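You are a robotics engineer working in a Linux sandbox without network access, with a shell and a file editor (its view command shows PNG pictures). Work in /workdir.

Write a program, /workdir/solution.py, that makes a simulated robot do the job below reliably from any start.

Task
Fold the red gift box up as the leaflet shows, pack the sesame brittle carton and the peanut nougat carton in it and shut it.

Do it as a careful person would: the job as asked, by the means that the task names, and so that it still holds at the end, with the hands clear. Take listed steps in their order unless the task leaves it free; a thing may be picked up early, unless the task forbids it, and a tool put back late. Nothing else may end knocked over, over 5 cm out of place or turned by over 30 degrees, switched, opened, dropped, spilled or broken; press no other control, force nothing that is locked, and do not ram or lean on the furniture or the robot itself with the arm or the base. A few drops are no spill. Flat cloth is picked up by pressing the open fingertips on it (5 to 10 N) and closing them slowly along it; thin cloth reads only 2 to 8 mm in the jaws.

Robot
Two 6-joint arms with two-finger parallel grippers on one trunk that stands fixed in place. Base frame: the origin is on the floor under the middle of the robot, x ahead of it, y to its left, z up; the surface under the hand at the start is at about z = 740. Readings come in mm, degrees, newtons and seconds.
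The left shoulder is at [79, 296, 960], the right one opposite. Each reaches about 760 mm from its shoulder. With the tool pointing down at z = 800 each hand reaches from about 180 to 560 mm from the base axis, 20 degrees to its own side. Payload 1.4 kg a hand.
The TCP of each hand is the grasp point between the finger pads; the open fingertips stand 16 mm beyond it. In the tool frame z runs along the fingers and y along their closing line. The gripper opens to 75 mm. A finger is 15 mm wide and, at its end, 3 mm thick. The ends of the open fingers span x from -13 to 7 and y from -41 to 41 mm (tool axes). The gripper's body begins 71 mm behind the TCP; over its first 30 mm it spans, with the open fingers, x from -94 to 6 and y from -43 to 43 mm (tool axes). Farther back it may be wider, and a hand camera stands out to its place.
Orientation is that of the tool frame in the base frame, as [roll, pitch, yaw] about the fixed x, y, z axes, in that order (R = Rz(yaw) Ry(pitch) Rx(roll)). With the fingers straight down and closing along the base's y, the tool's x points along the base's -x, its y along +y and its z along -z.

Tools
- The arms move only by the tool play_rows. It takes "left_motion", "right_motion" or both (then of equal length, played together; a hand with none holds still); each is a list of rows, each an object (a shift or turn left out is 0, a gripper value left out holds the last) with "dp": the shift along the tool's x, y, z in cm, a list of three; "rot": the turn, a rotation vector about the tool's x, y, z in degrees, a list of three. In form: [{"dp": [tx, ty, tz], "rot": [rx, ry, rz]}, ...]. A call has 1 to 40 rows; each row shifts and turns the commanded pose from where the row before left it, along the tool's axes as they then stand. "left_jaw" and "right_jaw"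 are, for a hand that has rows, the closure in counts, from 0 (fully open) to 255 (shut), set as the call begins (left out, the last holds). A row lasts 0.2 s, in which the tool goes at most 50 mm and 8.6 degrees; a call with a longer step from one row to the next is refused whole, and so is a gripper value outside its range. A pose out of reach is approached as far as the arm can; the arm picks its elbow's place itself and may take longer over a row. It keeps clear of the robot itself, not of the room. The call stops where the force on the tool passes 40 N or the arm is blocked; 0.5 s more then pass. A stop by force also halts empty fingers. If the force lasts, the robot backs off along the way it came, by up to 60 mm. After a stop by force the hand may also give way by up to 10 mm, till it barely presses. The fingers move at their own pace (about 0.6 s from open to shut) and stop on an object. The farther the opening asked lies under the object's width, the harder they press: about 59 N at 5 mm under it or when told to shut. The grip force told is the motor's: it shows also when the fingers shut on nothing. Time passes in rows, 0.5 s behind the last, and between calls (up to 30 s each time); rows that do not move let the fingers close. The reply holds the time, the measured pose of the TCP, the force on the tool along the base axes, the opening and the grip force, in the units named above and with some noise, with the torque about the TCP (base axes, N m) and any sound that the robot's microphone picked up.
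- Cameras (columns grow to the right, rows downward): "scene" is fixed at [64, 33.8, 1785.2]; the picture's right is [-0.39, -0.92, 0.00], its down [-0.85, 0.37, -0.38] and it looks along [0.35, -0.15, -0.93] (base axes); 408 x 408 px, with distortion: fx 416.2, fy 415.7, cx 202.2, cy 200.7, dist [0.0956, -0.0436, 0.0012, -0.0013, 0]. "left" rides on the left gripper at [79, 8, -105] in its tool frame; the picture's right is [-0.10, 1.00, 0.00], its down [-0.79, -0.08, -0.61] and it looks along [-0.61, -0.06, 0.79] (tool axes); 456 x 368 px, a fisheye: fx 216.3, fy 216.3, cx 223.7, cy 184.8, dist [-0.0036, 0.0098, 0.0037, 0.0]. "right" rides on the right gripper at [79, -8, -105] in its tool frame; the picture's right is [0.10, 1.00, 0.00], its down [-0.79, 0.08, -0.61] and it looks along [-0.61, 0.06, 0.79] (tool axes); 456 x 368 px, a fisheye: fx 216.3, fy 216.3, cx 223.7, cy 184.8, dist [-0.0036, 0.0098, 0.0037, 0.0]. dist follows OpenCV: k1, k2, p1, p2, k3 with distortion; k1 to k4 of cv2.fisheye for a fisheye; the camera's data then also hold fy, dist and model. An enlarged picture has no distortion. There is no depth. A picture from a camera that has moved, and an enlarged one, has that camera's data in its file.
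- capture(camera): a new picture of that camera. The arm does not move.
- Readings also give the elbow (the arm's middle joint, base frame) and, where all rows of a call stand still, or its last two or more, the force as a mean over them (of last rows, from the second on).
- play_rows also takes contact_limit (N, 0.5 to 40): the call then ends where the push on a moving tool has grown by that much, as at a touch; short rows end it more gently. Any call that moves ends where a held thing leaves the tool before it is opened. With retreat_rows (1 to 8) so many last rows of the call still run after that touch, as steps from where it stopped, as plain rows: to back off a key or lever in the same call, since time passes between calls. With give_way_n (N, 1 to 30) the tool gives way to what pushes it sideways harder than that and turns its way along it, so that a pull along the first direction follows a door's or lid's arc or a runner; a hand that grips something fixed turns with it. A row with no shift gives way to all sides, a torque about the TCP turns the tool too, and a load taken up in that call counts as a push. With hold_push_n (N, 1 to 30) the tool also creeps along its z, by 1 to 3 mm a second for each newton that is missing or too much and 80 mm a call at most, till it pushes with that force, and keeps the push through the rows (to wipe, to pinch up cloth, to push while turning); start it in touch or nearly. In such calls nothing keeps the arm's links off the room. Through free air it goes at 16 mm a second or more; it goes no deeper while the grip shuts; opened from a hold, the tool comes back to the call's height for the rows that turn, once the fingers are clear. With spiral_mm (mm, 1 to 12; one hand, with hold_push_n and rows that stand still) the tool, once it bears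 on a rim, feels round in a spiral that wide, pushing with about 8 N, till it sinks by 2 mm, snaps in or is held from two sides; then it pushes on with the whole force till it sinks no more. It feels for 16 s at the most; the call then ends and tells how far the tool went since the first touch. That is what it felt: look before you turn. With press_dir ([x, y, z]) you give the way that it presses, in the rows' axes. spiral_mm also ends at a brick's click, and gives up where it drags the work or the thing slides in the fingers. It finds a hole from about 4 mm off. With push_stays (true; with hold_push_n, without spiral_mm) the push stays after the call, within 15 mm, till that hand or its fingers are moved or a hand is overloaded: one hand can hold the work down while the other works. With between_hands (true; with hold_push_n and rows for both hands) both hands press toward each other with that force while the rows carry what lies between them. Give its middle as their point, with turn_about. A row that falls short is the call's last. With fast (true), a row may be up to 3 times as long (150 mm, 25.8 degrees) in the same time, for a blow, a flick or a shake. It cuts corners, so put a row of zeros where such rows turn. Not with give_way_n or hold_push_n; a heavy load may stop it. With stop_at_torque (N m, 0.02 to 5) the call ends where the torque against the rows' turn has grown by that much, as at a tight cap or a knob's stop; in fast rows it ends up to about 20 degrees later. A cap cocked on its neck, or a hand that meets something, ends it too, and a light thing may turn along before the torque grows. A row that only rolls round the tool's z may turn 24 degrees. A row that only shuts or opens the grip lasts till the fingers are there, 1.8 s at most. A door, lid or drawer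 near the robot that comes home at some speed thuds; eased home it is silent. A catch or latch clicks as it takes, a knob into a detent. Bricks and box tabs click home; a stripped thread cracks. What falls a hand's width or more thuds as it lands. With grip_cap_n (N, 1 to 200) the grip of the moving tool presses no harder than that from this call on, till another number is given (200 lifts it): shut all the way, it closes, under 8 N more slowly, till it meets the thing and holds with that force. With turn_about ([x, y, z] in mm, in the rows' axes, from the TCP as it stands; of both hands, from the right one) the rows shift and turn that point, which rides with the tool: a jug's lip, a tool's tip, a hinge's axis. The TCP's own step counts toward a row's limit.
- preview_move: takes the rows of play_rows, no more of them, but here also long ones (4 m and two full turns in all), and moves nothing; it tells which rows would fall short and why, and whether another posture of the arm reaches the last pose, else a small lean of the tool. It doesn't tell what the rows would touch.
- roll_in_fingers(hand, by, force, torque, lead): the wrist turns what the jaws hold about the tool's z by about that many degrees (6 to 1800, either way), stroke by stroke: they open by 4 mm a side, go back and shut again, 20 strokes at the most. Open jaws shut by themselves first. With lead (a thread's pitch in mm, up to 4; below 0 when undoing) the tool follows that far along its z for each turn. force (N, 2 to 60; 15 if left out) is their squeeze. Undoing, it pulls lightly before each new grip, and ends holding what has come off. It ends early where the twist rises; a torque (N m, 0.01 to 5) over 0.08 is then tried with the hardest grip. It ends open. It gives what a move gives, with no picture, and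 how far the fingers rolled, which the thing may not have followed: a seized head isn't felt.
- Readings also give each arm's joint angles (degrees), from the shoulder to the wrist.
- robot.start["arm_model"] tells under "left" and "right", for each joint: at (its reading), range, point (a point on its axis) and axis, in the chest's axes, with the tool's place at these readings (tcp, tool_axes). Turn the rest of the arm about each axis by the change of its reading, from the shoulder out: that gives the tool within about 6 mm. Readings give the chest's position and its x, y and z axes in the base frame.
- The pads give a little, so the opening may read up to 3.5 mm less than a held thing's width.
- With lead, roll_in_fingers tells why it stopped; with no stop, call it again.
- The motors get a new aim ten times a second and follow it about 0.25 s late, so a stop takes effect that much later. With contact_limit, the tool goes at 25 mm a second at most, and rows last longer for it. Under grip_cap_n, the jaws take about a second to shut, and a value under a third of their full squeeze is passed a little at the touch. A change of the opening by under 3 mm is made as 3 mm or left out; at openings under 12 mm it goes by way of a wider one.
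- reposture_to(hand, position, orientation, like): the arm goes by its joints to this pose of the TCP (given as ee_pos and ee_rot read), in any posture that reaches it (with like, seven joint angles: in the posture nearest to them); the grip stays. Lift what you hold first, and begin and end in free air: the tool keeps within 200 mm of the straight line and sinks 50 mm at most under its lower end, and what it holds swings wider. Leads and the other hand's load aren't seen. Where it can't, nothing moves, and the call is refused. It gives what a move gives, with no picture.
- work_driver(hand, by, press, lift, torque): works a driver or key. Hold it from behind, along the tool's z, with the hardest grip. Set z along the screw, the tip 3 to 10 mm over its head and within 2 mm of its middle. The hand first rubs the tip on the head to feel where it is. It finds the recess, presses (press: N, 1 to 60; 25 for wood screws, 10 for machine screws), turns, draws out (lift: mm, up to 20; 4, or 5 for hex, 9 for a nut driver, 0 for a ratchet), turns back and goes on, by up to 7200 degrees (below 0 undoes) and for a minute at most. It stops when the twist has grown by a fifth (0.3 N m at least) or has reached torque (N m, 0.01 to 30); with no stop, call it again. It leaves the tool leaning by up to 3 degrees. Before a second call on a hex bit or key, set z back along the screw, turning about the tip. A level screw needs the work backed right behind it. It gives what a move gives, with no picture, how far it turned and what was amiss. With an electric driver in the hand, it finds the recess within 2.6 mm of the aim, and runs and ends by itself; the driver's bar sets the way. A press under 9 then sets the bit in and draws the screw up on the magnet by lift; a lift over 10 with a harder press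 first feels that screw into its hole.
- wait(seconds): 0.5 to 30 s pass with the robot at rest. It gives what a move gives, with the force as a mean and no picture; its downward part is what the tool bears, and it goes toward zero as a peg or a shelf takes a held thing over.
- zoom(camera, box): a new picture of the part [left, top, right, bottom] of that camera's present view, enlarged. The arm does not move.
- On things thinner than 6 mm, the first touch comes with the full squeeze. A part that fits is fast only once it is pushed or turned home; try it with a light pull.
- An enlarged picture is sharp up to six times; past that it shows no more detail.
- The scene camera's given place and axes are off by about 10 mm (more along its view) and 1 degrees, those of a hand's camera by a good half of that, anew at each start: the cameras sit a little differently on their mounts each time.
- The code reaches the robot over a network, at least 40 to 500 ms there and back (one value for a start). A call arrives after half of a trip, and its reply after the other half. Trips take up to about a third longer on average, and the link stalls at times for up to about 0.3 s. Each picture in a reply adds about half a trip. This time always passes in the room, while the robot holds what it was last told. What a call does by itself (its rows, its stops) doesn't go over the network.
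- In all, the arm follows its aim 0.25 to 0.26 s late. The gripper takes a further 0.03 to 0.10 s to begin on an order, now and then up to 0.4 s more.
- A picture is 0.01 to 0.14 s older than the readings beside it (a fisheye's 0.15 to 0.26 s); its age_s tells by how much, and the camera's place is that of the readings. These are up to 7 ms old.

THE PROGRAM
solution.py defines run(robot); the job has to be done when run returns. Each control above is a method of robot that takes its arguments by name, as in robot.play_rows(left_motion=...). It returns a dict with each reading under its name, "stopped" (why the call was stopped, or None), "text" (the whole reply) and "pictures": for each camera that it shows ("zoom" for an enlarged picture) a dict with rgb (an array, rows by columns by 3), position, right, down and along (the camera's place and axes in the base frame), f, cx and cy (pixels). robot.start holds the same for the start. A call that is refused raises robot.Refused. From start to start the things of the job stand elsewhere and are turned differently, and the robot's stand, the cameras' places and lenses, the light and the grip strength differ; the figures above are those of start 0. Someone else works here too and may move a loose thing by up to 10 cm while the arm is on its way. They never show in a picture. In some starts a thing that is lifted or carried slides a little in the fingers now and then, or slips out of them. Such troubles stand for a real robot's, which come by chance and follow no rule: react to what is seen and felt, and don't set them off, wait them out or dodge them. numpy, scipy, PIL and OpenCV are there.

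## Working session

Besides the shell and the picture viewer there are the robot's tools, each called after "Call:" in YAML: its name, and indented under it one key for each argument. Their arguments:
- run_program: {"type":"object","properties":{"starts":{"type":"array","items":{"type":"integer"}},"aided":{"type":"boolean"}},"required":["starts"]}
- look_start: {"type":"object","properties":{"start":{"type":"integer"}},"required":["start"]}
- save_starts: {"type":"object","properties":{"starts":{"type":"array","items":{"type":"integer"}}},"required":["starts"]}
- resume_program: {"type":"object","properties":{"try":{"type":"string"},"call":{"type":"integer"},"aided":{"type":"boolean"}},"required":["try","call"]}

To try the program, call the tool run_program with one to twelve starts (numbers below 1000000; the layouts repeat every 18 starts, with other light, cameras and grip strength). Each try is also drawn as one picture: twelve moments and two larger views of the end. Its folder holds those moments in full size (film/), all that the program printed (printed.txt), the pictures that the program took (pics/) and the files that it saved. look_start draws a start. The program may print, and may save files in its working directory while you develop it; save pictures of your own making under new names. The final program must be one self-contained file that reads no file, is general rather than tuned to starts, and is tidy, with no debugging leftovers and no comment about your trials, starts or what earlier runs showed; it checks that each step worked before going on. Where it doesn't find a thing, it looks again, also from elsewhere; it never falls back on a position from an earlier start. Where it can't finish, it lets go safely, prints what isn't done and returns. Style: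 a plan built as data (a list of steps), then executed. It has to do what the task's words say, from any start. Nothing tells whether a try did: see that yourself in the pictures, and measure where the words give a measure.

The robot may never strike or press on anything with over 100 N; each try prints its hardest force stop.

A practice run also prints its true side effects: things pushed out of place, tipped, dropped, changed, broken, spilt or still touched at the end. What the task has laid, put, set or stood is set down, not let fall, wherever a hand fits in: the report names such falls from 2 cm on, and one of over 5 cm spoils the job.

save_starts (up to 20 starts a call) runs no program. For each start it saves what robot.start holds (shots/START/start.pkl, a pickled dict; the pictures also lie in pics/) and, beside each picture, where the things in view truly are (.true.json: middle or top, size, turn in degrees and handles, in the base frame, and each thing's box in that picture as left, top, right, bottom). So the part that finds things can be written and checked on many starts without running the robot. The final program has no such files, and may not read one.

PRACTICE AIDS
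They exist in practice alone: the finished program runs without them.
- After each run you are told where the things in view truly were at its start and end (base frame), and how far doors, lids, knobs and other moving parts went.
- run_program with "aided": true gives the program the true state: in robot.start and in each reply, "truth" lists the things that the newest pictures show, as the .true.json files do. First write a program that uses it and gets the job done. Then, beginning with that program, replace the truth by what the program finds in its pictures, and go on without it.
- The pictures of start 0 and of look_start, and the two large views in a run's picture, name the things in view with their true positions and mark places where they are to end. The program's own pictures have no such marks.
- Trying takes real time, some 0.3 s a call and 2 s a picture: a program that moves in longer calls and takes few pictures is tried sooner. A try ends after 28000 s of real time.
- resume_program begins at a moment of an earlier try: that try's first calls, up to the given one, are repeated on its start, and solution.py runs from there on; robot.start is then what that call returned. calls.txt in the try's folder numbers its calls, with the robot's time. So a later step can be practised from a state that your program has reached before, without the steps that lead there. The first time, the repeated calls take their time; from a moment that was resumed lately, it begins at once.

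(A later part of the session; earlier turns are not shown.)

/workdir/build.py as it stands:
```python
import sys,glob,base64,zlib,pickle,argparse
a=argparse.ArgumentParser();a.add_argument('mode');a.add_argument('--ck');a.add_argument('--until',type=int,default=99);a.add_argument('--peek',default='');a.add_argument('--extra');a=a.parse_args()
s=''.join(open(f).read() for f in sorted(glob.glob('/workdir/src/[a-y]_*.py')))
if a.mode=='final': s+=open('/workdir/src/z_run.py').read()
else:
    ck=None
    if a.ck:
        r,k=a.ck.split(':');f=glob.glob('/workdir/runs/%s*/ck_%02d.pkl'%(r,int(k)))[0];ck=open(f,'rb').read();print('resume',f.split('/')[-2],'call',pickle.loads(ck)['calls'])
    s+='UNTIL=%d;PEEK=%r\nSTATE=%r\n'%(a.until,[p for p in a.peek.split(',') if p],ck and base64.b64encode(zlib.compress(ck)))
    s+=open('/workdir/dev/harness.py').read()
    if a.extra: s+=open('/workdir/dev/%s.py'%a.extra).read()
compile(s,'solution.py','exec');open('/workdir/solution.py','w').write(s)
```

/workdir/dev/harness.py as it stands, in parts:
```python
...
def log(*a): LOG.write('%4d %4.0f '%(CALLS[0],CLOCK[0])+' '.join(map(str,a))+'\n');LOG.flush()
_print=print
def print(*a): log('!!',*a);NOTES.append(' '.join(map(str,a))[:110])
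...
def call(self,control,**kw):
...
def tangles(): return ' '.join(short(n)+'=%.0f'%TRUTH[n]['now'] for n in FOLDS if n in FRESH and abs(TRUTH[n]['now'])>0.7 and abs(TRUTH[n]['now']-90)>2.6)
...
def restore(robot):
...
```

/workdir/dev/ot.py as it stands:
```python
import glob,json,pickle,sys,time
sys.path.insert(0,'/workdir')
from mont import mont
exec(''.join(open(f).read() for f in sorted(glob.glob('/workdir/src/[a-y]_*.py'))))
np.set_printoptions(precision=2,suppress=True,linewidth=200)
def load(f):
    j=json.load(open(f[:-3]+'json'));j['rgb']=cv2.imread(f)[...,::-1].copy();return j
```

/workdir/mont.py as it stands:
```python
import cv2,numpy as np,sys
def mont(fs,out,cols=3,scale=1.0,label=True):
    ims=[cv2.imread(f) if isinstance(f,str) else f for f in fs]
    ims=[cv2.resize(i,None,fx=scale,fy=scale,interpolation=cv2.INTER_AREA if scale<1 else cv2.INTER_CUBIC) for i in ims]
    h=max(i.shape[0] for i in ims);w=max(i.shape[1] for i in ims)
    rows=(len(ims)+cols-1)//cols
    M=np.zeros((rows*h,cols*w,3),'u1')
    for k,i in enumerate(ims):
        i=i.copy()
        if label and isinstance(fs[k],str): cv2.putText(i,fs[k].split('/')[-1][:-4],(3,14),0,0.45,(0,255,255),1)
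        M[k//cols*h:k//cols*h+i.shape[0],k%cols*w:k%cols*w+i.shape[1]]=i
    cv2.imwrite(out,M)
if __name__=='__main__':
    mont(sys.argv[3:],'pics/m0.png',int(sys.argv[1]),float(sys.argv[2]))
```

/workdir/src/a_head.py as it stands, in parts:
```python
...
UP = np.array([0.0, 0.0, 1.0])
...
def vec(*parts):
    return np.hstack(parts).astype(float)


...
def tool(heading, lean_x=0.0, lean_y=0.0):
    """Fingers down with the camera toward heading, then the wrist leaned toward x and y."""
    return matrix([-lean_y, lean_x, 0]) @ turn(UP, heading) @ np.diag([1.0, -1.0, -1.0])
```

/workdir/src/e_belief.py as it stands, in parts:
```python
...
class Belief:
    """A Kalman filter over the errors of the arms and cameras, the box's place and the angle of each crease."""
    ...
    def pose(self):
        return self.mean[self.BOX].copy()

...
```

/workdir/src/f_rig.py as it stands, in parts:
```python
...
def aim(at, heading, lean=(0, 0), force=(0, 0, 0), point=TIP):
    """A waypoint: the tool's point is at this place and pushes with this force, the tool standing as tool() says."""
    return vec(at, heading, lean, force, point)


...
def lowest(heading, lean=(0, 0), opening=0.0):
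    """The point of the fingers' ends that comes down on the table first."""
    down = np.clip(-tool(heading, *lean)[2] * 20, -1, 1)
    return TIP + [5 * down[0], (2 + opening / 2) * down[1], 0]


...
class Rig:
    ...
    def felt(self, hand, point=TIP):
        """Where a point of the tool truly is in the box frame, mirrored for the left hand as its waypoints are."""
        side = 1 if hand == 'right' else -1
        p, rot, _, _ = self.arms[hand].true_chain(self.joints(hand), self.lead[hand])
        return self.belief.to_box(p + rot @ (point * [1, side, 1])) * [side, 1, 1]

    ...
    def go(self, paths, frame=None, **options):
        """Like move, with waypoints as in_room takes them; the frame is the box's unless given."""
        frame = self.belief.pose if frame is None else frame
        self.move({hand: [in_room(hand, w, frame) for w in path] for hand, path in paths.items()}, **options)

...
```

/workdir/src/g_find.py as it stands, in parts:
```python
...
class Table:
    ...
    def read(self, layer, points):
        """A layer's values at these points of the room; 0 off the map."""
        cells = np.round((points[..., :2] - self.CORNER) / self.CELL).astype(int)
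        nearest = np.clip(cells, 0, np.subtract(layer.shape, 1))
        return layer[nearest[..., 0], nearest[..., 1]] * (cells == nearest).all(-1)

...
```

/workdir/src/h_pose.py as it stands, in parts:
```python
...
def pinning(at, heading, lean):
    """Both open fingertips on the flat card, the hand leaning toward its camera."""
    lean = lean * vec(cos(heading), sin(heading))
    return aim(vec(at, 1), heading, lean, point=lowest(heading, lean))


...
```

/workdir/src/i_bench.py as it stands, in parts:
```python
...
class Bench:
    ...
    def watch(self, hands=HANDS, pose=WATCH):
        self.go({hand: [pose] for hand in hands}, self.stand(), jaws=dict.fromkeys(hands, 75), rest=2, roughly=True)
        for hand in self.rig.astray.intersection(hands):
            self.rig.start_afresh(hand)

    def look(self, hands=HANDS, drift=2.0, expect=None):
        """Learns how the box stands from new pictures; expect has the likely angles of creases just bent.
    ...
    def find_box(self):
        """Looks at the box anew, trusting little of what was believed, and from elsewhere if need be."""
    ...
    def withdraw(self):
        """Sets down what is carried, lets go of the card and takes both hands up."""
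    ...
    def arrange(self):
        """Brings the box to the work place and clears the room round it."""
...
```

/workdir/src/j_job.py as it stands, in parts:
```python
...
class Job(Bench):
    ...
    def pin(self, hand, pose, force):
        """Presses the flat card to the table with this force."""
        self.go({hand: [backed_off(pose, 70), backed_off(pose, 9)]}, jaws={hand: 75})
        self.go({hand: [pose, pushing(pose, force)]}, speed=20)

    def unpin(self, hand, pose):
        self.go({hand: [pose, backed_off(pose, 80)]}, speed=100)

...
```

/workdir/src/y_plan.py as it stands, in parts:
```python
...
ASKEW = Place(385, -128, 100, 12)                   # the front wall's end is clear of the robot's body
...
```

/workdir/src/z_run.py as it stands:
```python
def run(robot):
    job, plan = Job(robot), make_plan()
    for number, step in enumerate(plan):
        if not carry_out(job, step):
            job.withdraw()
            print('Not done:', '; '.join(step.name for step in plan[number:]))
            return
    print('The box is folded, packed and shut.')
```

```bash
cd /workdir && cat > lg.sh <<'E'
#!/bin/bash
# lg.sh RUN from-step [to-step]
f=$(ls -d runs/$1*)/log.txt
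awk -v a=$2 -v b=${3:-$2} '$3=="STEP"{s=$4} s>=a&&s<=b' $f | sed -E 's/^ *([0-9]+) +[0-9]+ +/\1 /; s/<[a-z_]+:[0-9]+//; s/mv //; s/\[ +/[/g; s/  +/ /g; s/np.float64//g; s/array//g; s/\(the readings are from.*//; s/; the commanded pose.*//' | cut -c1-${W:-170}
E
chmod +x lg.sh; ./lg.sh 060_start1/ 2 | head -40 2>/dev/null; ./lg.sh 060_start14 2 4 | head -90
```

```text
117 STEP 2 lift the front wall
118 pin:1436 r[4 60 11] d[1 0 -2] F[3 -1 2] o74.5 
119 pin:1437 r[-1 60 4] d[2 -2 -1] F[4 3 20] o74.5 
120 prise:1465 l[-38 -92 49] d[-2 0 -2] F[-1 2 2] o29.7 
121 look check_unmoved:1152 l 1.00 [335.8 -10.7 235.1] (349 -12 -125) 
122 prise:1475 l[-38 -103 13] d[-2 -2 -3] F[1 -2 2] o29.7 
123 prise:1476 l[-38 -96 4] d[-3 0 2] F[1 -1 1] o29.7 stopped in row 10 (right hand): the force on the tool passed its limit at 40 N 
123 !! lift the front wall: a move fell short (stopped in row 10 (right hand): the force on the tool passed its limit at 40 N 
124 withdraw:1196 l[-42 -97 6] d[0 8 2] F[1 0 1] o49.6 r[-5 60 9] d[1 0 0] F[0 1 0] o74.5 
125 withdraw:1200 l[-67 -103 49] d[0 1 2] F[1 3 -2] o49.6 
126 withdraw:1201 l[-67 -103 160] d[0 -1 0] F[1 -1 -2] o49.6 
127 withdraw:1200 r[24 59 50] d[4 -4 -5] F[-2 1 -2] o74.5 
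128 withdraw:1201 r[24 59 160] d[2 -1 -2] F[-4 1 0] o74.5 
129 watch:1127 l[-123 -95 150] d[-1 2 1] F[-1 1 0] o74.7 r[154 21 150] d[1 -1 2] F[-3 0 0] o74.5 
133 look find_box:1161 lr 0.99 [336.2 -8.6 234.9] (351 -12 -125) 
133 !! again lift the front wall
134 pin:1436 r[4 60 11] d[2 1 -1] F[2 0 0] o74.5 
135 pin:1437 r[-1 60 4] d[3 -1 0] F[4 4 19] o74.5 
136 prise:1465 l[-38 -92 49] d[-1 -2 -3] F[0 -1 0] o30.1 
137 look check_unmoved:1152 l 0.99 [340.4 -7.4 235.2] (354 -9 -125) 
138 prise:1475 l[-38 -103 13] d[-1 0 -2] F[2 -1 2] o30.1 
139 prise:1476 l[-38 -96 4] d[-6 5 2] F[0 -12 5] o30.9 
140 prise:1480 l[-38 -93 24] d[-5 82 39] F[0 0 0] o30.1 
141 prise:1484 l[-38 -105 74] d[2 -2 1] F[0 -1 -2] o30.1 
142 unpin:1440 r[44 60 70] d[-2 1 0] F[-2 1 -2] o74.5 
143 watch:1127 l[-123 -95 150] d[0 -1 2] F[0 1 -1] o75.0 r[154 21 150] d[-1 -1 1] F[-2 1 0] o74.5 
145 look lr 0.99 [340.8 -5.9 234.9] (355 -9 -125) 
145 !! again lift the front wall
146 pin:1436 r[4 60 11] d[1 -1 -2] F[2 0 1] o74.5 
147 pin:1437 r[-1 60 4] d[3 -2 -1] F[3 3 18] o74.5 
148 prise:1465 l[-38 -92 49] d[-2 -2 -2] F[1 0 1] o30.3 
149 look check_unmoved:1152 l 0.99 [344.4 -5.1 235.1] (358 -7 -125) 
150 prise:1475 l[-38 -103 13] d[0 0 -2] F[1 -1 1] o30.3 
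151 prise:1476 l[-38 -96 4] d[-5 5 2] F[-1 -9 3] o31.2 
152 prise:1480 l[-38 -93 24] d[-7 77 34] F[0 0 -1] o30.3 
153 prise:1484 l[-38 -105 74] d[-1 -2 0] F[0 1 -3] o30.3 
154 unpin:1440 r[44 60 70] d[-1 -1 1] F[-3 0 -1] o74.5 
155 watch:1127 l[-123 -95 150] d[1 -3 0] F[0 0 -2] o75.0 r[154 22 150] d[-2 -1 2] F[-2 1 -1] o74.5 
157 look lr 0.99 [344.7 -3.5 234.8] (360 -6 -126) 
159 look arrange:1352 lr 0.99 [344.6 -3.5 234.8] (360 -6 -126) 
105 STEP 2 lift the front wall
106 pin:1436 r[4 60 11] d[0 2 2] F[3 0 2] o75.1 
107 pin:1437 r[-1 60 4] d[-1 -1 6] F[3 4 20] o74.9 
108 prise:1465 l[-38 -92 49] d[-1 -2 -3] F[1 0 1] o29.9 
109 look check_unmoved:1152 l 0.99 [400.6 14.4 231.9] (391 11 -128) 
110 prise:1475 l[-38 -103 13] d[0 -3 -1] F[1 1 2] o29.9 
111 prise:1476 l[-38 -96 4] d[-3 5 3] F[0 -14 2] o30.8 
112 prise:1480 l[-38 -93 24] d[-3 5 -1] F[-1 -10 -3] o30.6 
113 prise:1480 l[-38 -84 40] d[-14 66 21] F[0 1 -1] o29.9 
114 prise:1484 l[-38 -105 74] d[-1 -1 -2] F[0 1 -3] o29.9 
115 unpin:1440 r[44 60 70] d[0 1 1] F[-4 1 -2] o75.1 
116 watch:1127 l[-117 -102 150] d[1 -1 -1] F[1 0 -1] o75.1 r[152 30 150] d[-2 1 4] F[-2 0 0] o75.1 
118 look lr 0.99 [401.9 17.2 231.7] (393 12 -128) front=3/2
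120 look arrange:1352 lr 0.99 [401.8 17. 231.7] (393 12 -128) front=3/2
121 drag:1377 l[-68 -55 48] d[-1 -2 -2] F[-1 0 1] o0.0 r[69 53 48] d[0 0 0] F[0 0 1] o0.0 
123 look drag:1379 lr 0.97 [400.8 17.5 231.6] (393 12 -128) front=3/2
124 drag:1382 l[-68 -54 12] d[-1 -2 -1] F[-1 0 1] o0.0 r[69 54 12] d[0 1 1] F[1 0 2] o0.0 
125 drag:1383 l[-68 -54 3] d[-2 -1 1] F[0 -3 8] o0.0 r[69 54 3] d[1 1 8] F[3 -1 10] o0.0 
126 drag:1384 l[-46 -54 3] d[-2 -2 1] F[-1 1 5] o0.0 r[91 54 3] d[-4 4 8] F[-2 1 5] o0.0 
127 drag:1385 l[-46 -54 103] d[-2 -1 0] F[-1 1 -2] o0.0 r[91 54 103] d[0 1 1] F[-2 1 0] o0.0 
128 watch:1127 l[-117 -102 150] d[-1 0 0] F[0 3 0] o75.1 r[152 30 150] d[0 3 5] F[-2 1 0] o75.1 
130 look arrange:1357 lr 0.99 [390.9 0.2 233.5] (381 -4 -126) front=3/2
130 !! again lift the front wall
131 pin:1436 r[4 60 11] d[0 1 2] F[4 -1 2] o75.1 
132 pin:1437 r[-1 60 4] d[2 -1 5] F[5 2 21] o75.1 
133 prise:1465 l[-38 -92 49] d[-2 0 -3] F[0 -2 0] o30.2 
134 look check_unmoved:1152 l 0.98 [394.3 2. 233.3] (385 -1 -127) front=3/2
135 prise:1475 l[-38 -103 13] d[-1 -2 -2] F[1 1 2] o30.2 
136 prise:1476 l[-38 -96 4] d[-3 5 3] F[0 -11 2] o31.1 
137 prise:1480 l[-38 -92 24] d[-3 4 -2] F[-2 -10 -2] o31.1 
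138 prise:1480 l[-38 -83 39] d[-4 1 -3] F[-1 -8 1] o31.0 
139 prise:1480 l[-38 -70 50] d[-5 7 -5] F[1 -8 5] o30.8 
140 prise:1484 l[-38 -105 74] d[-4 -2 -2] F[0 0 -2] o30.2 
141 unpin:1440 r[44 60 70] d[-1 3 2] F[-3 1 0] o75.1 
142 watch:1127 l[-120 -99 150] d[0 -2 -2] F[1 0 -1] o75.1 r[153 26 150] d[-1 2 5] F[-2 1 0] o75.1 
144 look lr 0.99 [394.9 3.7 233.3] (386 -1 -127) front=27/28
144 STEP 3 lift a wing
146 look arrange:1352 lr 0.99 [394.8 3.6 233.3] (386 -1 -127) front=27/28
147 drag:1377 l[-83 -27 48] d[-1 -1 -2] F[-1 1 0] o0.0 r[84 25 48] d[1 2 0] F[0 1 1] o0.0 
149 look drag:1379 lr 0.96 [394.1 4.5 233. ] (386 -1 -127) front=29/28
150 drag:1382 l[-83 -26 12] d[-1 -1 -1] F[0 0 0] o0.0 r[84 27 12] d[0 2 1] F[-1 1 1] o0.0 
151 drag:1383 l[-83 -26 3] d[-1 -1 1] F[0 0 7] o0.0 r[84 27 3] d[1 2 8] F[4 -1 10] o0.0 
152 drag:1384 l[-45 -77 3] d[-1 2 2] F[0 0 4] o0.0 r[52 69 3] d[-12 7 8] F[1 -1 6] o0.0 
153 drag:1385 l[-45 -77 103] d[0 -1 -1] F[0 0 -2] o0.0 r[52 69 103] d[2 2 -1] F[-2 2 -1] o0.0 
154 watch:1127 l[-150 -40 150] d[0 2 2] F[1 1 0] o74.3 r[150 -40 150] d[1 3 2] F[0 2 0] o74.9 
156 look arrange:1357 lr 0.99 [396.1 4.5 273.1] (388 1 -87) front=28/28
157 take:1232 r[260 -50 190] d[2 1 -1] F[0 0 -1] o74.9 
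158 take:1233 l[-230 -50 150] d[-1 -2 -2] F[0 -3 0] o74.3 
159 take:1236 l[-266 33 108] d[0 -1 -1] F[1 -3 1] o62.5 
160 carton take:1239 sesame 1 (([415.2, 274.9, 161.8]), (18.0)) ([407.0, 272.0, 749.0], 161.0, 0)
161 take:1236 l[-269 34 48] d[-1 0 -1] F[0 0 0] o62.5 
162 carton take:1239 sesame 1 (([414.1, 275.2, 161.2]), (18.0)) ([407.0, 272.0, 749.0], 161.0, 0)
163 take:1250 l[-269 33 35] d[-2 -1 -1] F[0 0 1] o62.5 
164 take:1251 l[-269 33 7] d[-2 0 -1] F[0 0 1] o62.5 
165 take:1253 l[-269 33 7] d[-2 -2 -4] F[0 -1 1] o37.3 
166 carry:1262 l[-269 33 39] d[-1 -3 -2] F[0 -1 -2] o37.3 
167 carry:1262 l[-306 37 39] d[-1 -1 -2] F[1 -5 0] o37.3 
168 carry:1262 l[-306 37 15] d[-1 -3 -2] F[1 -2 1] o37.3 
169 carry:1262 l[-306 37 7] d[-2 -2 -3] F[1 0 -1] o37.3 
170 set_down:1272 l[-306 37 7] d[-3 -2 -4] F[0 -1 1] o48.2 
171 set_down:1273 l[-306 37 107] d[-3 -1 -2] F[-1 0 -1] o48.2 
172 set_down:1274 l[-306 37 107] d[-3 0 -1] F[1 0 -1] o75.1 
173 carton find_carton:1172 sesame 1 (([416.6, 313.9, -179.8]), (18.0)) ([409.0, 313.0, 749.0], -180.0, 0)
174 clear:1314 l[-230 -50 150] d[-1 -1 -1] F[0 4 0] o75.1 
175 watch:1127 l[-150 -40 150] d[-1 1 1] F[0 2 0] o75.1 r[150 -40 150] d[0 2 2] F[0 2 0] o74.9 
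176 pin:1436 l[-48 165 11] d[-2 -1 -1] F[-3 -4 1] o75.1 
177 pin:1437 l[-44 167 3] d[0 -4 -4] F[-3 0 16] o74.9 
178 lift_wing:1495 r[170 110 90] d[1 1 -1] F[0 -1 -1] o74.9 
179 prise:1465 r[100 171 48] d[1 1 1] F[2 -3 0] o30.4 
180 look check_unmoved:1152 r 1.00 [401.6 -5.2 272.8] (388 1 -87) front=28
181 prise:1475 r[111 171 12] d[3 1 -1] F[1 -2 1] o30.4 
182 prise:1476 r[104 171 3] d[-9 0 9] F[12 -7 5] o31.1 
183 prise:1480 r[102 171 20] d[-7 1 2] F[7 6 -1] o31.1 
184 prise:1484 r[113 171 73] d[2 4 5] F[1 -4 1] o30.4 
185 unpin:1440 l[-77 145 73] d[-1 2 -2] F[3 5 -1] o75.1 
186 watch:1127 l[-150 -40 150] d[0 2 0] F[1 2 0] o75.1 r[150 -40 150] d[2 4 2] F[-1 2 0] o75.1 
188 look lr 0.99 [397.3 4.1 273. ] (389 1 -87) front=26/28 rw=4
188 STEP 4 raise the back wall
189 pin:1436 l[-48 165 11] d[0 -1 -1] F[-3 -4 2] o75.1 
190 pin:1437 l[-44 167 3] d[-2 -2 -4] F[-2 -5 13] o74.9 
191 pinch_flat_wing:1508 r[121 166 48] d[1 2 -1] F[0 -7 0] o23.9 
192 look check_unmoved:1152 r 0.98 [402.5 -0.4 272.7] (389 1 -87) front=26 rw=4/4
193 pinch_flat_wing:1510 r[117 166 17] d[0 0 1] F[0 -5 2] o23.8 
194 pinch_flat_wing:1511 r[103 166 11] d[7 3 8] F[6 -2 7] o23.8 
195 pinch_flat_wing:1515 r[76 167 23] d[14 5 -4] F[2 2 2] o23.9 
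196 pinch:1389 r[84 167 15] d[-1 4 7] F[0 -2 3] o1.6 
197 unpin:1440 l[-77 145 73] d[0 -1 -3] F[1 2 0] o75.1 
198 pin:1436 l[-179 -5 11] d[-1 0 -1] F[-1 0 2] o75.1 
199 pin:1437 l[-174 -5 4] d[-5 -2 1] F[-2 -2 21] o74.7 
200 raise_back_wall:1530 r[87 53 105] d[-7 20 20] F[-2 7 1] o1.6 awk: cmd. line:1: warning: command line argument `runs/060_start1/film' is a directory: skipped
```

```bash
cd /workdir && sed -i 's#^f=.*#f=$(ls -d runs/$1*| head -1)/log.txt#' lg.sh && ls dev/ && wc -l dev/*.py | tail -1; ls *.md notes* 2>/dev/null; grep -ln "prise\|hook" dev/*.py; ./lg.sh 060_start14 4 | tail -42 | head -16
```

```text
armfit.py
armfit2.py
armfit3.py
armfit4.py
bound.pkl
chk.py
clear.py
col.py
dev.py
dry.py
dry2.sh
e1.py
e2.py
e3.py
e4.py
e5.py
e6.py
e7.py
e8.py
e9.py
f1.py
f2.py
f3.py
f4.py
f5.py
f6.py
fitbody.py
fitbody2.py
fitbody3.py
g1.py
g2.py
g3.py
g4.py
g5.py
g6.py
g7.py
g8.py
h1.py
h2.py
h3.py
h4.py
h5.py
harness.py
i1.py
i2.py
i3.py
i4.py
i5.py
i6.py
j1.py
j2.py
j3.py
j4.py
kin.py
lib0.py
lib1.py
ot.py
pl.py
plan.py
prev.py
probe.py
runs.sh
s1.py
s2.py
t_find.py
t_find2.py
topv.py
vis.py
vt.py
  2057 total
dev/dev.py
dev/f5.py
dev/g1.py
dev/g4.py
dev/g5.py
dev/g6.py
dev/g8.py
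dev/h1.py
234 watch:1127 l[-150 -40 150] d[0 0 1] F[-1 3 0] o75.1 r[150 -40 150] d[-2 0 2] F[0 2 0] o75.1 
236 look arrange:1357 lr 0.70 [367.7 19.3 262.5] (360 16 -97) front=27 back=36 lid=-186 rw=1/20*
238 look arrange:1352 lr 0.70 [367.7 19.4 262.4] (360 16 -97) front=26 back=35 lid=-186 rw=1/20*
239 drag:1377 l[-173 -15 48] d[-1 -1 0] F[0 0 1] o0.0 r[174 -17 48] d[1 -2 -2] F[-1 1 2] o0.0 
241 look drag:1379 lr 0.68 [367.2 19.6 262.2] (360 16 -97) front=27 back=35 lid=-185 rw=1/20*
242 drag:1382 l[-173 -15 12] d[-1 -1 -2] F[-1 -1 2] o0.0 r[174 -15 12] d[1 -2 -1] F[0 0 2] o0.0 
243 drag:1383 l[-173 -15 3] d[-2 -1 1] F[0 -3 11] o0.0 r[174 -15 3] d[1 -2 6] F[2 -1 17] o0.0 
244 drag:1384 l[-153 -14 3] d[-10 0 1] F[-3 -3 9] o0.0 r[190 33 3] d[-6 -18 7] F[0 -4 10] o0.0 
245 drag:1385 l[-153 -14 103] d[-3 -2 -3] F[-1 0 -2] o0.0 r[190 33 103] d[-4 -2 0] F[-1 0 -3] o0.0 
246 watch:1127 l[-150 -40 150] d[0 0 0] F[0 2 0] o74.3 r[150 -40 150] d[-1 2 1] F[0 2 0] o74.5 
248 look arrange:1357 lr 0.70 [380.8 9.3 266.2] (373 7 -94) front=26 back=35 lid=-185 rw=1/20*
248 !! again raise the back wall
249 pin:1436 l[-179 -5 11] d[-1 -2 -2] F[-1 -1 1] o74.3 
250 pin:1437 l[-174 -5 4] d[-6 -1 1] F[-4 -2 24] o74.0 
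251 look check_unmoved:1152 r 0.70 [381.4 8.9 266.1] (373 6 -94) front=26 back=34 lid=-185 rw=1/20*
251 !! raise the back wall: the right hand cannot reach [407. -145. 776. 354. -12. -80.]
```

```bash
cd /workdir && ./lg.sh 060_start14 4 | sed -n 13,36p; for f in f5 g1; do echo "-- $f"; cut -c1-210 dev/$f.py | head -32; done
```

```text
200 raise_back_wall:1530 r[87 53 105] d[-7 20 20] F[-2 7 1] o1.6 
201 pinch:1389 r[87 53 105] d[-7 20 20] F[1 4 2] o1.4 
202 bend:1447 r[89 45 106] d[1 12 11] F[0 4 1] o1.6 
203 bend:1447 r[89 45 106] d[2 9 8] F[1 5 1] o1.6 
204 bend:1447 r[89 45 106] d[3 6 7] F[1 4 2] o1.6 
205 bend:1447 r[91 34 106] d[5 7 8] F[1 2 4] o1.6 
206 bend:1447 r[91 34 106] d[5 6 9] F[1 5 5] o1.6 
207 bend:1447 r[91 34 106] d[5 4 8] F[1 3 5] o1.8 
208 bend:1447 r[92 23 103] d[6 7 12] F[2 6 8] o2.0 
209 bend:1447 r[92 23 103] d[6 7 12] F[3 5 8] o2.2 
210 bend:1447 r[92 23 103] d[6 7 12] F[2 4 9] o2.2 
211 bend:1447 r[92 10 97] d[8 13 16] F[4 5 11] o2.2 
212 bend:1447 r[92 10 97] d[8 13 16] F[4 5 10] o2.2 
213 bend:1447 r[92 10 97] d[8 13 16] F[6 5 11] o2.2 
214 bend:1447 r[92 0 90] d[10 32 27] F[0 1 0] o1.4 stopped in row 2 (right hand): the arm was blocked
214 !! raise the back wall: a move fell short (stopped in row 2 (right hand): the arm was blocked
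215 withdraw:1196 l[-174 -5 7] d[-1 0 0] F[-1 0 1] o75.1 r[101 32 117] d[0 -4 -2] F[0 1 0] o21.6 
216 withdraw:1200 l[-201 -5 49] d[-1 -3 -3] F[1 0 -2] o75.1 
217 withdraw:1201 l[-201 -5 160] d[1 -2 -2] F[0 1 -2] o75.1 
218 withdraw:1200 r[132 10 150] d[-1 -9 -5] F[-1 4 -1] o21.4 
219 withdraw:1201 r[132 10 160] d[0 -10 -7] F[-2 -2 -3] o21.4 
220 watch:1127 l[-150 -40 150] d[0 -1 -3] F[0 3 1] o75.1 r[150 -40 150] d[-1 -11 -5] F[0 -3 -1] o74.3 
224 look find_box:1161 lr 0.68 [341.1 17.6 254.2] (333 15 -105) front=27 back=37 lid=-186/22* rw=2/20*
226 look arrange:1352 lr 0.68 [341.1 17.6 254.2] (333 15 -105) front=27 back=36 lid=-186/22* rw=2/20*
-- f5
def run(robot):
    g,_=restore(robot);b=g.belief
    def t(f,*a,**k):
        try: f(*a,**k)
        except GiveUp as e: print('GIVEUP',e)
    t(prise,g,'right',(98,108.5),(0,1),0,55,42,10,'left',(0,-8),180,(-30,0),side=(15,0),back=(3,10))
    b.assume('back',20,15);b.assume('right back ear',10,15);look(g,'right');look(g,'left',0,0,0)
    t(prise,g,'right',(197,0),(1,0),-90,58,72,8,'left',(-10,0),180,(-30,0))
    b.assume('right top',15,10);b.assume('right inner',15,10);look(g,'right')
    t(prise,g,'left',(-25,-111.8),(0,-1),180,58,42,10,'right',(15,5),0,(30,0))
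    b.assume('front',20,15);look(g,'left')
    t(prise,g,'left',(-197,0),(-1,0),-90,58,72,6,'right',(15,0),0,(30,0))
    b.assume('left top',15,10);b.assume('left inner',15,10);look(g,'left')
    checkpoint(g,'prised');dump(g)
-- g1
def run(robot):
    g,_=restore(robot);b=g.belief
    Hd=holder((10,75),0,(30,0))
    arc,pt=prise2(g,'left',(-30,-111.8),(0,-1),180,58.3,112,'right',Hd,side=(-18,0))
    for ths in((6,12,18,24),(30,36,42,48),(54,62,70),(80,90),(100,112)):
        g.go(left=[arc(t) for t in ths],speed=25);rep(g,'front %d'%ths[-1],'left',pt)
    g.shot('scene')
    g.go(left=[arc(112)],rest=10);rep(g,'held','left',pt)
    w=arc(80);w[6:9]=0;w[1]-=10;u=w.copy();u[2]=100
    g.go(left=[arc(100),w,u],speed=60,rest=1);rep(g,'rest')
    g.go(right=[Hd(1),Hd(80)],rest=1);b.assume('front',90,6);look(g,'left');rep(g,'rest')
    g.call('wait',seconds=30);g.shot('left');rep(g,'rest')
    checkpoint(g,'front');dump(g)
```

View /workdir/runs/060_start14/film.png

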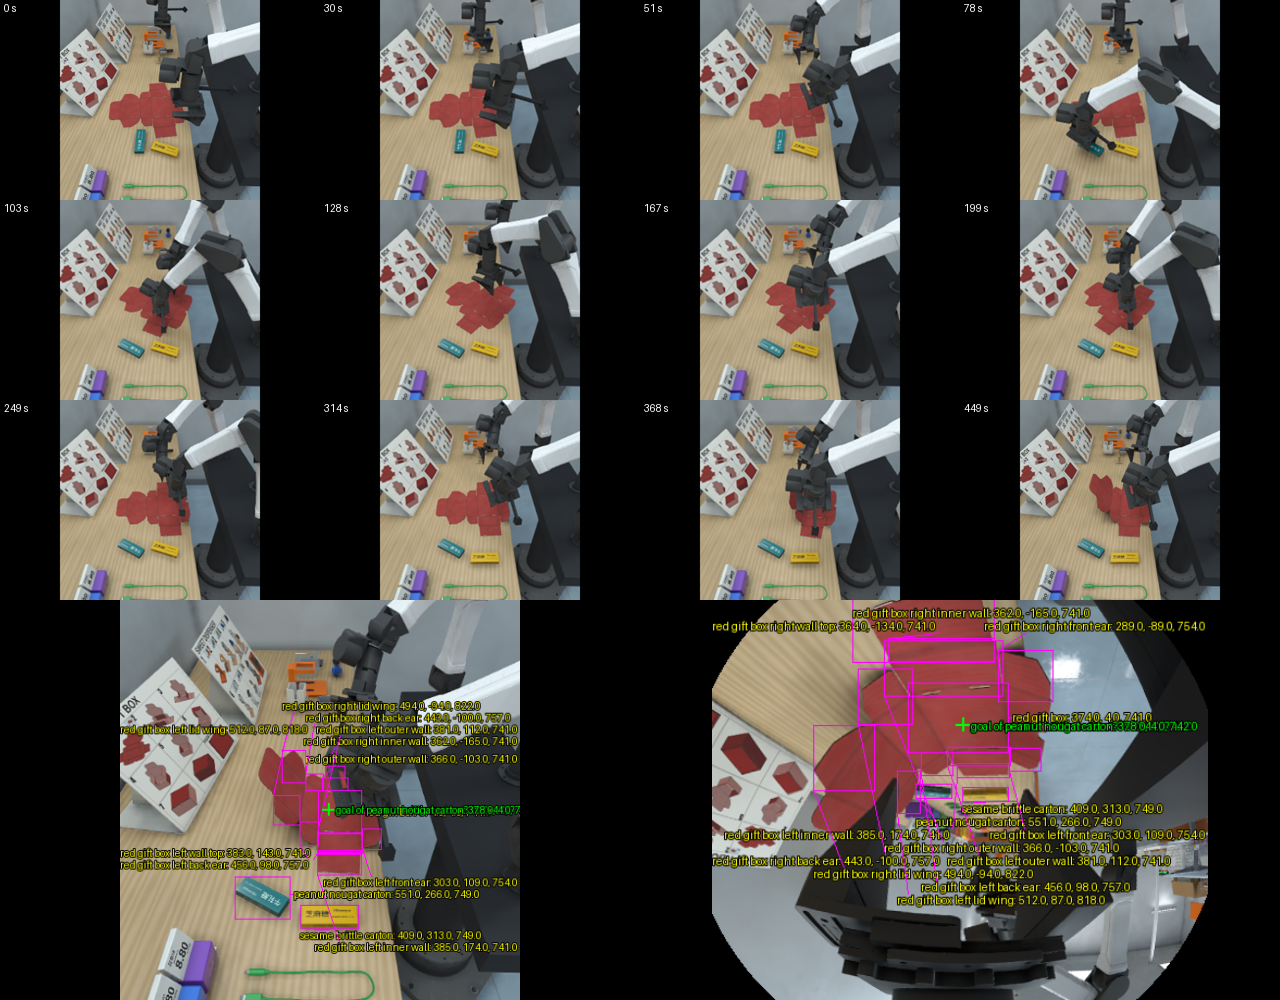

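```bash
cd /workdir && ls runs/060_start14/pics | grep zoom | grep png; python3 - <<'E'
exec(open('/workdir/dev/ot.py').read())
for r in('060_start14','060_start1','056_start0','056_start3','059_start14'):
    L,A=pickle.load(open(f'runs/{r}/looks.pkl','rb'))
    for i in(8,len(L)-1):
        m=L[i]['after'];sd=np.sqrt(np.diag(L[i]['cov']))
        for h,s in Belief.ARM.items(): print(r,i,h[0],m[s].round(1))
    print('   sd',sd[:18].round(1))
E
python3 mont.py 4 0.5 $(ls runs/060_start14/pics/*zoom*.png | head -16)
```

```text
008_zoom.png
009_zoom.png
010_zoom.png
011_zoom.png
023_zoom.png
024_zoom.png
037_zoom.png
038_zoom.png
108_zoom.png
109_zoom.png
121_zoom.png
122_zoom.png
060_start14 8 l [-0.   0.1 -0.6 -2.2  0.6  1.1 -2.8 -2.6  0.8 -0.1 -0.9  0.   0.3  1.9 -5.9  0.1 -0.3 -0.2]
060_start14 8 r [-0.2 -0.4 -0.4 -0.7 -0.3 -0.4  1.2  2.8 -1.2 -0.1 -0.8 -0.  -3.2 -4.6  5.8 -0.1  0.1 -0.1]
060_start14 49 l [-0.2  0.2 -0.1 -3.   0.8  1.3 -0.3 -1.8  3.6 -0.1 -0.7  0.   0.9  1.9 -6.2  0.2 -0.5 -0.2]
060_start14 49 r [-0.9 -1.4 -0.2 -0.4  0.1  0.  -1.6  2.1  1.5 -0.  -0.3 -0.  -9.6 -5.9 17.1 -0.   1.3 -0.6]
   sd [ 0.7  0.2  0.2  0.3  0.1  0.2 10.9 10.4  1.2  0.1  0.2  0.1  0.3  0.2  0.2  0.1  0.1  0.1]
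060_start1 8 l [-0.4  0.1 -1.1  7.3  0.6 -0.2 12.3 -4.8 -7.  -0.  -0.7  0.  -4.4 -3.6 -9.9 -0.5  0.1  0.3]
060_start1 8 r [  0.1   0.1   0.3  -0.4  -0.6  -2.4 -10.    3.7   1.8  -0.3  -1.    0.    0.9  -7.8 -11.2   0.   -0.3  -0.3]
060_start1 37 l [ -0.6   0.   -0.2   6.3   0.6  -0.2  12.   -4.1  -3.    0.1  -0.5   0.   -4.2  -3.6 -10.   -0.6   0.    0.3]
060_start1 37 r [ 0.   0.  -0.   0.  -0.6 -3.  -9.8  2.9  2.1 -0.3 -0.9 -0.   2.1 -8.1 -8.3  0.  -0.4  0. ]
   sd [ 0.7  0.2  0.2  0.2  0.1  0.2 11.  10.4  1.   0.1  0.1  0.1  0.3  0.2  0.2  0.1  0.1  0.1]
056_start0 8 l [-0.1  0.  -0.6 -2.2  0.4 -1.8  4.4 -2.1 -0.9 -0.  -0.9  0.  -0.6  1.6  3.8 -0.3 -0.6  0.6]
056_start0 8 r [-0.  -0.1 -0.6 -5.5 -1.4 -0.5 -7.2  0.2  1.8 -0.2 -0.9  0.  -5.8  3.7 -1.  -0.2  0.5  0.2]
056_start0 37 l [ 0.4 -0.  -0.5 -2.2  0.2 -1.7  7.1 -0.5  0.8  0.2 -0.9 -0.  -0.8  1.7  3.9 -0.3 -0.6  0.6]
056_start0 37 r [-0.1 -0.2 -0.4 -5.9 -1.2 -0.2 -9.8 -1.2  3.3 -0.2 -0.6  0.  -5.7  3.8 -1.  -0.1  0.5  0.1]
   sd [ 0.7  0.2  0.2  0.2  0.1  0.2 11.  10.4  1.1  0.1  0.1  0.1  0.3  0.2  0.2  0.1  0.1  0.1]
056_start3 8 l [ 0.1  0.3 -1.1  2.6 -0.2  1.1  3.8 -0.9 -3.6  0.2 -0.9 -0.   3.3 -4.8  5.8 -0.4 -0.2  0.2]
056_start3 8 r [ 0.2 -0.1 -0.3  0.8  1.2 -1.7 -3.1  1.5 -0.3 -0.1 -0.9  0.   4.4 -3.9 -3.3 -0.1  0.1  0.2]
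056_start3 30 l [ 0.3  0.2 -0.9  2.6 -0.3  1.2  5.  -0.8 -2.5  0.3 -0.8 -0.   3.2 -4.7  5.9 -0.3 -0.2  0.3]
056_start3 30 r [ 0.1  0.  -0.2  0.6  1.5 -1.9 -4.3  1.5  1.8  0.1 -0.6  0.   4.2 -4.3 -3.2 -0.2  0.   0.4]
   sd [ 0.7  0.2  0.2  0.3  0.1  0.2 11.  10.4  1.2  0.1  0.1  0.1  0.3  0.2  0.2  0.1  0.1  0.1]
059_start14 8 l [ 0.   0.1 -0.9 -1.9  0.6  1.2 -2.9 -2.6 -0.3 -0.1 -0.9 -0.   0.   1.8 -5.9  0.1 -0.2 -0.2]
059_start14 8 r [-0.1 -0.2 -0.5 -0.8 -0.2 -0.6  1.4  2.7 -0.3 -0.1 -0.7 -0.  -3.4 -4.7  5.8 -0.1  0.1 -0.1]
059_start14 26 l [-0.6  0.4 -0.5 -2.9  0.7  1.4 -2.3 -0.9  4.   0.  -0.7  0.   0.8  1.8 -6.3  0.1 -0.5 -0.1]
059_start14 26 r [ -0.3  -1.1  -0.7  -0.2   0.2   0.1   0.3   0.9   1.9   0.1  -0.4  -0.  -10.4  -6.   18.6  -0.    1.5  -0.6]
   sd [ 0.7  0.3  0.3  0.3  0.1  0.2 11.  10.4  1.5  0.2  0.2  0.1  0.3  0.2  0.2  0.1  0.1  0.1]
```

View /workdir/pics/m0.png

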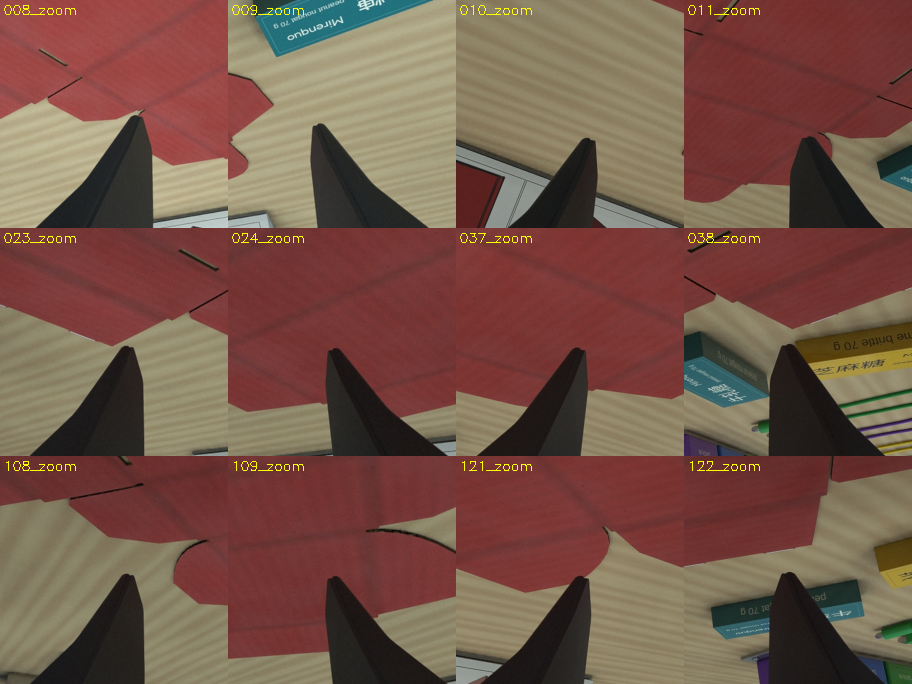

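```bash
cd /workdir && cat > dev/k1.py <<'E'

def run(robot):
    job,_=restore(robot);rig=job.rig;job.place=ASKEW
    def one(lx,ly,F,down,top=11,up=2,speed=40):
        out=vec(0,-1,0);edge=vec(42,-111.8,0);lean=vec(lx,-ly);point=lowest(0,lean);point[1]=12*np.sign(tool(0)[:,1]@out);h='left'
        at=lambda o,z,i=0.,u=0.:aim(edge+o*out+z*UP,0,lean,u*UP-i*out,point)
        job.go({h:[at(-5,45)]},jaws={h:24},rest=1);job.look([h],drift=4)
        job.go({h:[at(6,9)]},speed=60)
        job.go({h:[at(6,0),at(6,-.5,0,-down),at(-1,-.5,F,-down),at(-1,-.5,F,-2)]},speed=22)
        a=rig.felt(h,point);job.go({h:[at(-1,top*k/3,F,up) for k in(1,2,3)]},speed=speed);b=rig.felt(h,point)
        slip=b[1]>-95
        if not slip: rig.call('capture',camera=h)
        log('RES',lx,ly,F,down,'touch',a[1:],'lift',b[1:],'SLIP' if slip else tangles())
        job.go({h:[at(-1,top,0,0),at(8,top+5),at(8,40)]},speed=70)
    P=pinning((-20,125),0,34)
    V=[(30,7,10,4),(18,7,10,4),(0,7,10,4),(18,0,10,4),(0,0,10,4),(18,-7,10,4),(0,-7,10,4),(18,14,10,4),(18,7,5,4),(18,0,5,4),(-15,7,10,4),(-15,0,10,4),(38,0,10,4),(30,0,10,4),(0,0,5,4),(18,-14,10,4),(8,3,10,4),(8,3,10,8)]
    for i,v in enumerate(V):
        try:
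            if i%6==0: job.watch();job.look(drift=10);job.arrange();job.pin('right',P,(0,-3,-18))
            one(*v)
            if i%6==5: job.unpin('right',P)
        except Setback as e: log('RES',v,e);job.withdraw();job.find_box();job.pin('right',P,(0,-3,-18))
    _print('done')
E
python3 build.py dev --ck 060_start1/:2 --extra k1 2>&1 || ls runs/060_start1
```

```text
Traceback (most recent call last):
  File "/workdir/build.py", line 8, in <module>
    r,k=a.ck.split(':');f=glob.glob('/workdir/runs/%s*/ck_%02d.pkl'%(r,int(k)))[0];ck=open(f,'rb').read();print('resume',f.split('/')[-2],'call',pickle.loads(ck)['calls'])
                          ~~~~~~~~~~~~~~~~~~~~~~~~~~~~~~~~~~~~~~~~~~~~~~~~~~~~~^^^
IndexError: list index out of range
calls.txt
ck_01.pkl
ck_02.pkl
film
film.png
log.txt
looks.pkl
map.png
pics
printed.txt
solution.py
```

```bash
cd /workdir && sed -i "s#runs/%s\*/ck#runs/%s/ck#" build.py && sed -i 's#^f=.*#f=runs/$1/log.txt#' lg.sh && python3 build.py dev --ck 060_start1:2 --extra k1
```

```text
resume 060_start1 call 117
```

Call:
resume_program:
  try: "060_start1"
  call: 117
  aided: true

```text
start 1: the program ran to its end; ended at 553 s after 169 calls; force stops 0; side effects: gift box back is still touched; gift box lid is still touched; picture: runs/061_start1/film.png
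truly, at the start (base frame, mm): red gift box middle [292.0, -57.0, 741.0], turned -81.0 degrees; sesame brittle carton middle [280.0, 253.0, 749.0], turned -171.0 degrees; red gift box inside top [296.0, -56.0, 742.0], turned -81.0 degrees; peanut nougat carton middle [453.0, 182.0, 749.0], turned -118.0 degrees; green round plug middle [392.0, 368.0, 746.0], turned -90.0 degrees; red gift box front wall middle [211.0, -70.0, 741.0], turned to 0.0 degrees (shut 90.0, open 0.0); red gift box left inner wall middle [265.0, 110.0, 741.0], turned to 0.0 degrees (shut 90.0, open 0.0); red gift box left back ear middle [356.0, 54.0, 741.0], turned to 0.0 degrees (shut 90.0, open 0.0); red gift box left lid wing middle [440.0, 60.0, 741.0], turned to 0.0 degrees (shut 90.0, open 0.0); red gift box right outer wall middle [309.0, -163.0, 741.0], turned to -0.0 degrees (shut 90.0, open 0.0); red gift box right front ear middle [228.0, -168.0, 741.0], turned to -0.0 degrees (shut 90.0, open 0.0); red gift box back wall middle [373.0, -44.0, 741.0], turned to -0.0 degrees (shut 90.0, open 0.0); green flat plug middle [391.0, 412.0, 745.0], turned -90.0 degrees; red gift box left wall top middle [270.0, 80.0, 741.0], turned to 0.0 degrees (shut 90.0, open 0.0); red gift box left outer wall middle [275.0, 49.0, 741.0], turned to -0.0 degrees (shut 90.0, open 0.0); red gift box left front ear middle [196.0, 28.0, 741.0], turned to -0.0 degrees (shut 90.0, open 0.0)
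truly, at the end (base frame, mm): red gift box middle [360.0, -4.0, 741.0], turned -125.0 degrees; sesame brittle carton middle [280.0, 253.0, 749.0], turned -171.0 degrees; red gift box inside top [363.0, -6.0, 742.0], turned -125.0 degrees; peanut nougat carton middle [410.0, 272.0, 749.0], turned -150.0 degrees; red gift box lid middle [494.0, -98.0, 741.0], turned to 0.0 degrees (shut 90.0, open 0.0); red gift box back wall middle [427.0, -51.0, 741.0], turned to 0.0 degrees (shut 90.0, open 0.0); red gift box left lid wing middle [548.0, -23.0, 741.0], turned to 0.3 degrees (shut 90.0, open 0.0); red gift box left back ear middle [483.0, 31.0, 741.0], turned to 0.2 degrees (shut 90.0, open 0.0); red gift box right lid wing middle [443.0, -173.0, 741.0], turned to 0.2 degrees (shut 90.0, open 0.0); red gift box tuck flap middle [558.0, -142.0, 741.0], turned to 0.1 degrees (shut 90.0, open 0.0); red gift box right back ear middle [369.0, -131.0, 741.0], turned to 0.1 degrees (shut 90.0, open 0.0); red gift box left outer wall middle [421.0, 84.0, 741.0], turned to 0.0 degrees (shut 90.0, open 0.0); red gift box left front ear middle [350.0, 124.0, 741.0], turned to 0.1 degrees (shut 90.0, open 0.0); red gift box right outer wall middle [298.0, -92.0, 741.0], turned to 0.0 degrees (shut 90.0, open 0.0); red gift box left wall top middle [439.0, 110.0, 741.0], turned to 0.4 degrees (shut 90.0, open 0.0); red gift box left inner wall middle [457.0, 135.0, 741.0], turned to -0.0 degrees (shut 90.0, open 0.0)
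truly, parts that move: red gift box front wall turns from 90 (shut) to 0 (open) degrees: 0 at the start, -0.5 to 2 on the way, -0.1 at the end; red gift box left inner wall turns from 90 (shut) to 0 (open) degrees: 0 at the start, 0 to 0 on the way, -0 at the end; red gift box left back ear turns from 90 (shut) to 0 (open) degrees: 0 at the start, 0 to 0.2 on the way, 0.2 at the end; red gift box left lid wing turns from 90 (shut) to 0 (open) degrees: 0 at the start, 0 to 0.3 on the way, 0.3 at the end; red gift box right outer wall turns from 90 (shut) to 0 (open) degrees: -0 at the start, -0 to 0.1 on the way, 0 at the end; red gift box right front ear turns from 90 (shut) to 0 (open) degrees: -0 at the start, -0 to 0.1 on the way, 0.1 at the end; red gift box back wall turns from 90 (shut) to 0 (open) degrees: -0 at the start, -0.1 to 2.7 on the way, 0 at the end; red gift box left wall top turns from 90 (shut) to 0 (open) degrees: 0 at the start, 0 to 0.6 on the way, 0.4 at the end
done
```

```bash
cd /workdir && grep -h "RES\|!!" runs/061*/log.txt | cut -c11-170
```

```text
RES (30, 7, 10, 4) a move fell short (stopped in row 5 (left hand): the arm was blocked (hand on something outside); the commanded pose is now the measured one)
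RES (18, 7, 10, 4) a move fell short (stopped in row 5 (left hand): the arm was blocked (hand on something outside); the commanded pose is now the measured one)
RES (0, 7, 10, 4) a move fell short (stopped in row 5 (left hand): the arm was blocked (hand on something outside); the commanded pose is now the measured one)
RES 18 0 10 4 touch [-23.5  20.8] lift [-9.5 43.1] SLIP
RES 0 0 10 4 touch [-43.2  14.6] lift [-19.7  37.4] SLIP
RES 18 -7 10 4 touch [-18.9  10.5] lift [-12.8  31.5] SLIP
RES 0 -7 10 4 touch [-29.1   7. ] lift [-17.5  29.2] SLIP
RES 18 14 10 4 touch [-33.6  32.7] lift [-14.   62.5] SLIP
RES 18 7 5 4 touch [-105.9    3. ] lift [-57.   30.1] SLIP
RES 18 0 5 4 touch [-70.7   4.9] lift [-58.3  24.6] SLIP
RES -15 7 10 4 touch [-105.5    4.5] lift [-105.    15.5] front=2 back=3
RES -15 0 10 4 touch [-44.    8.7] lift [-32.1  28.4] SLIP
RES 38 0 10 4 touch [-28.8  15.8] lift [-17.4  37.8] SLIP
RES 30 0 10 4 touch [-25.2  18.5] lift [-12.2  40. ] SLIP
RES 0 0 5 4 touch [-81.1   3.3] lift [-62.3  22.3] SLIP
RES 18 -14 10 4 touch [-20.4   7.1] lift [-16.   22.7] SLIP
RES 8 3 10 4 touch [-28.7  20.2] lift [-14.5  44.7] SLIP
RES (8, 3, 10, 8) a move fell short (stopped in row 16 (left hand): the arm was blocked (hand on something outside); the commanded pose is now the measured one)
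```

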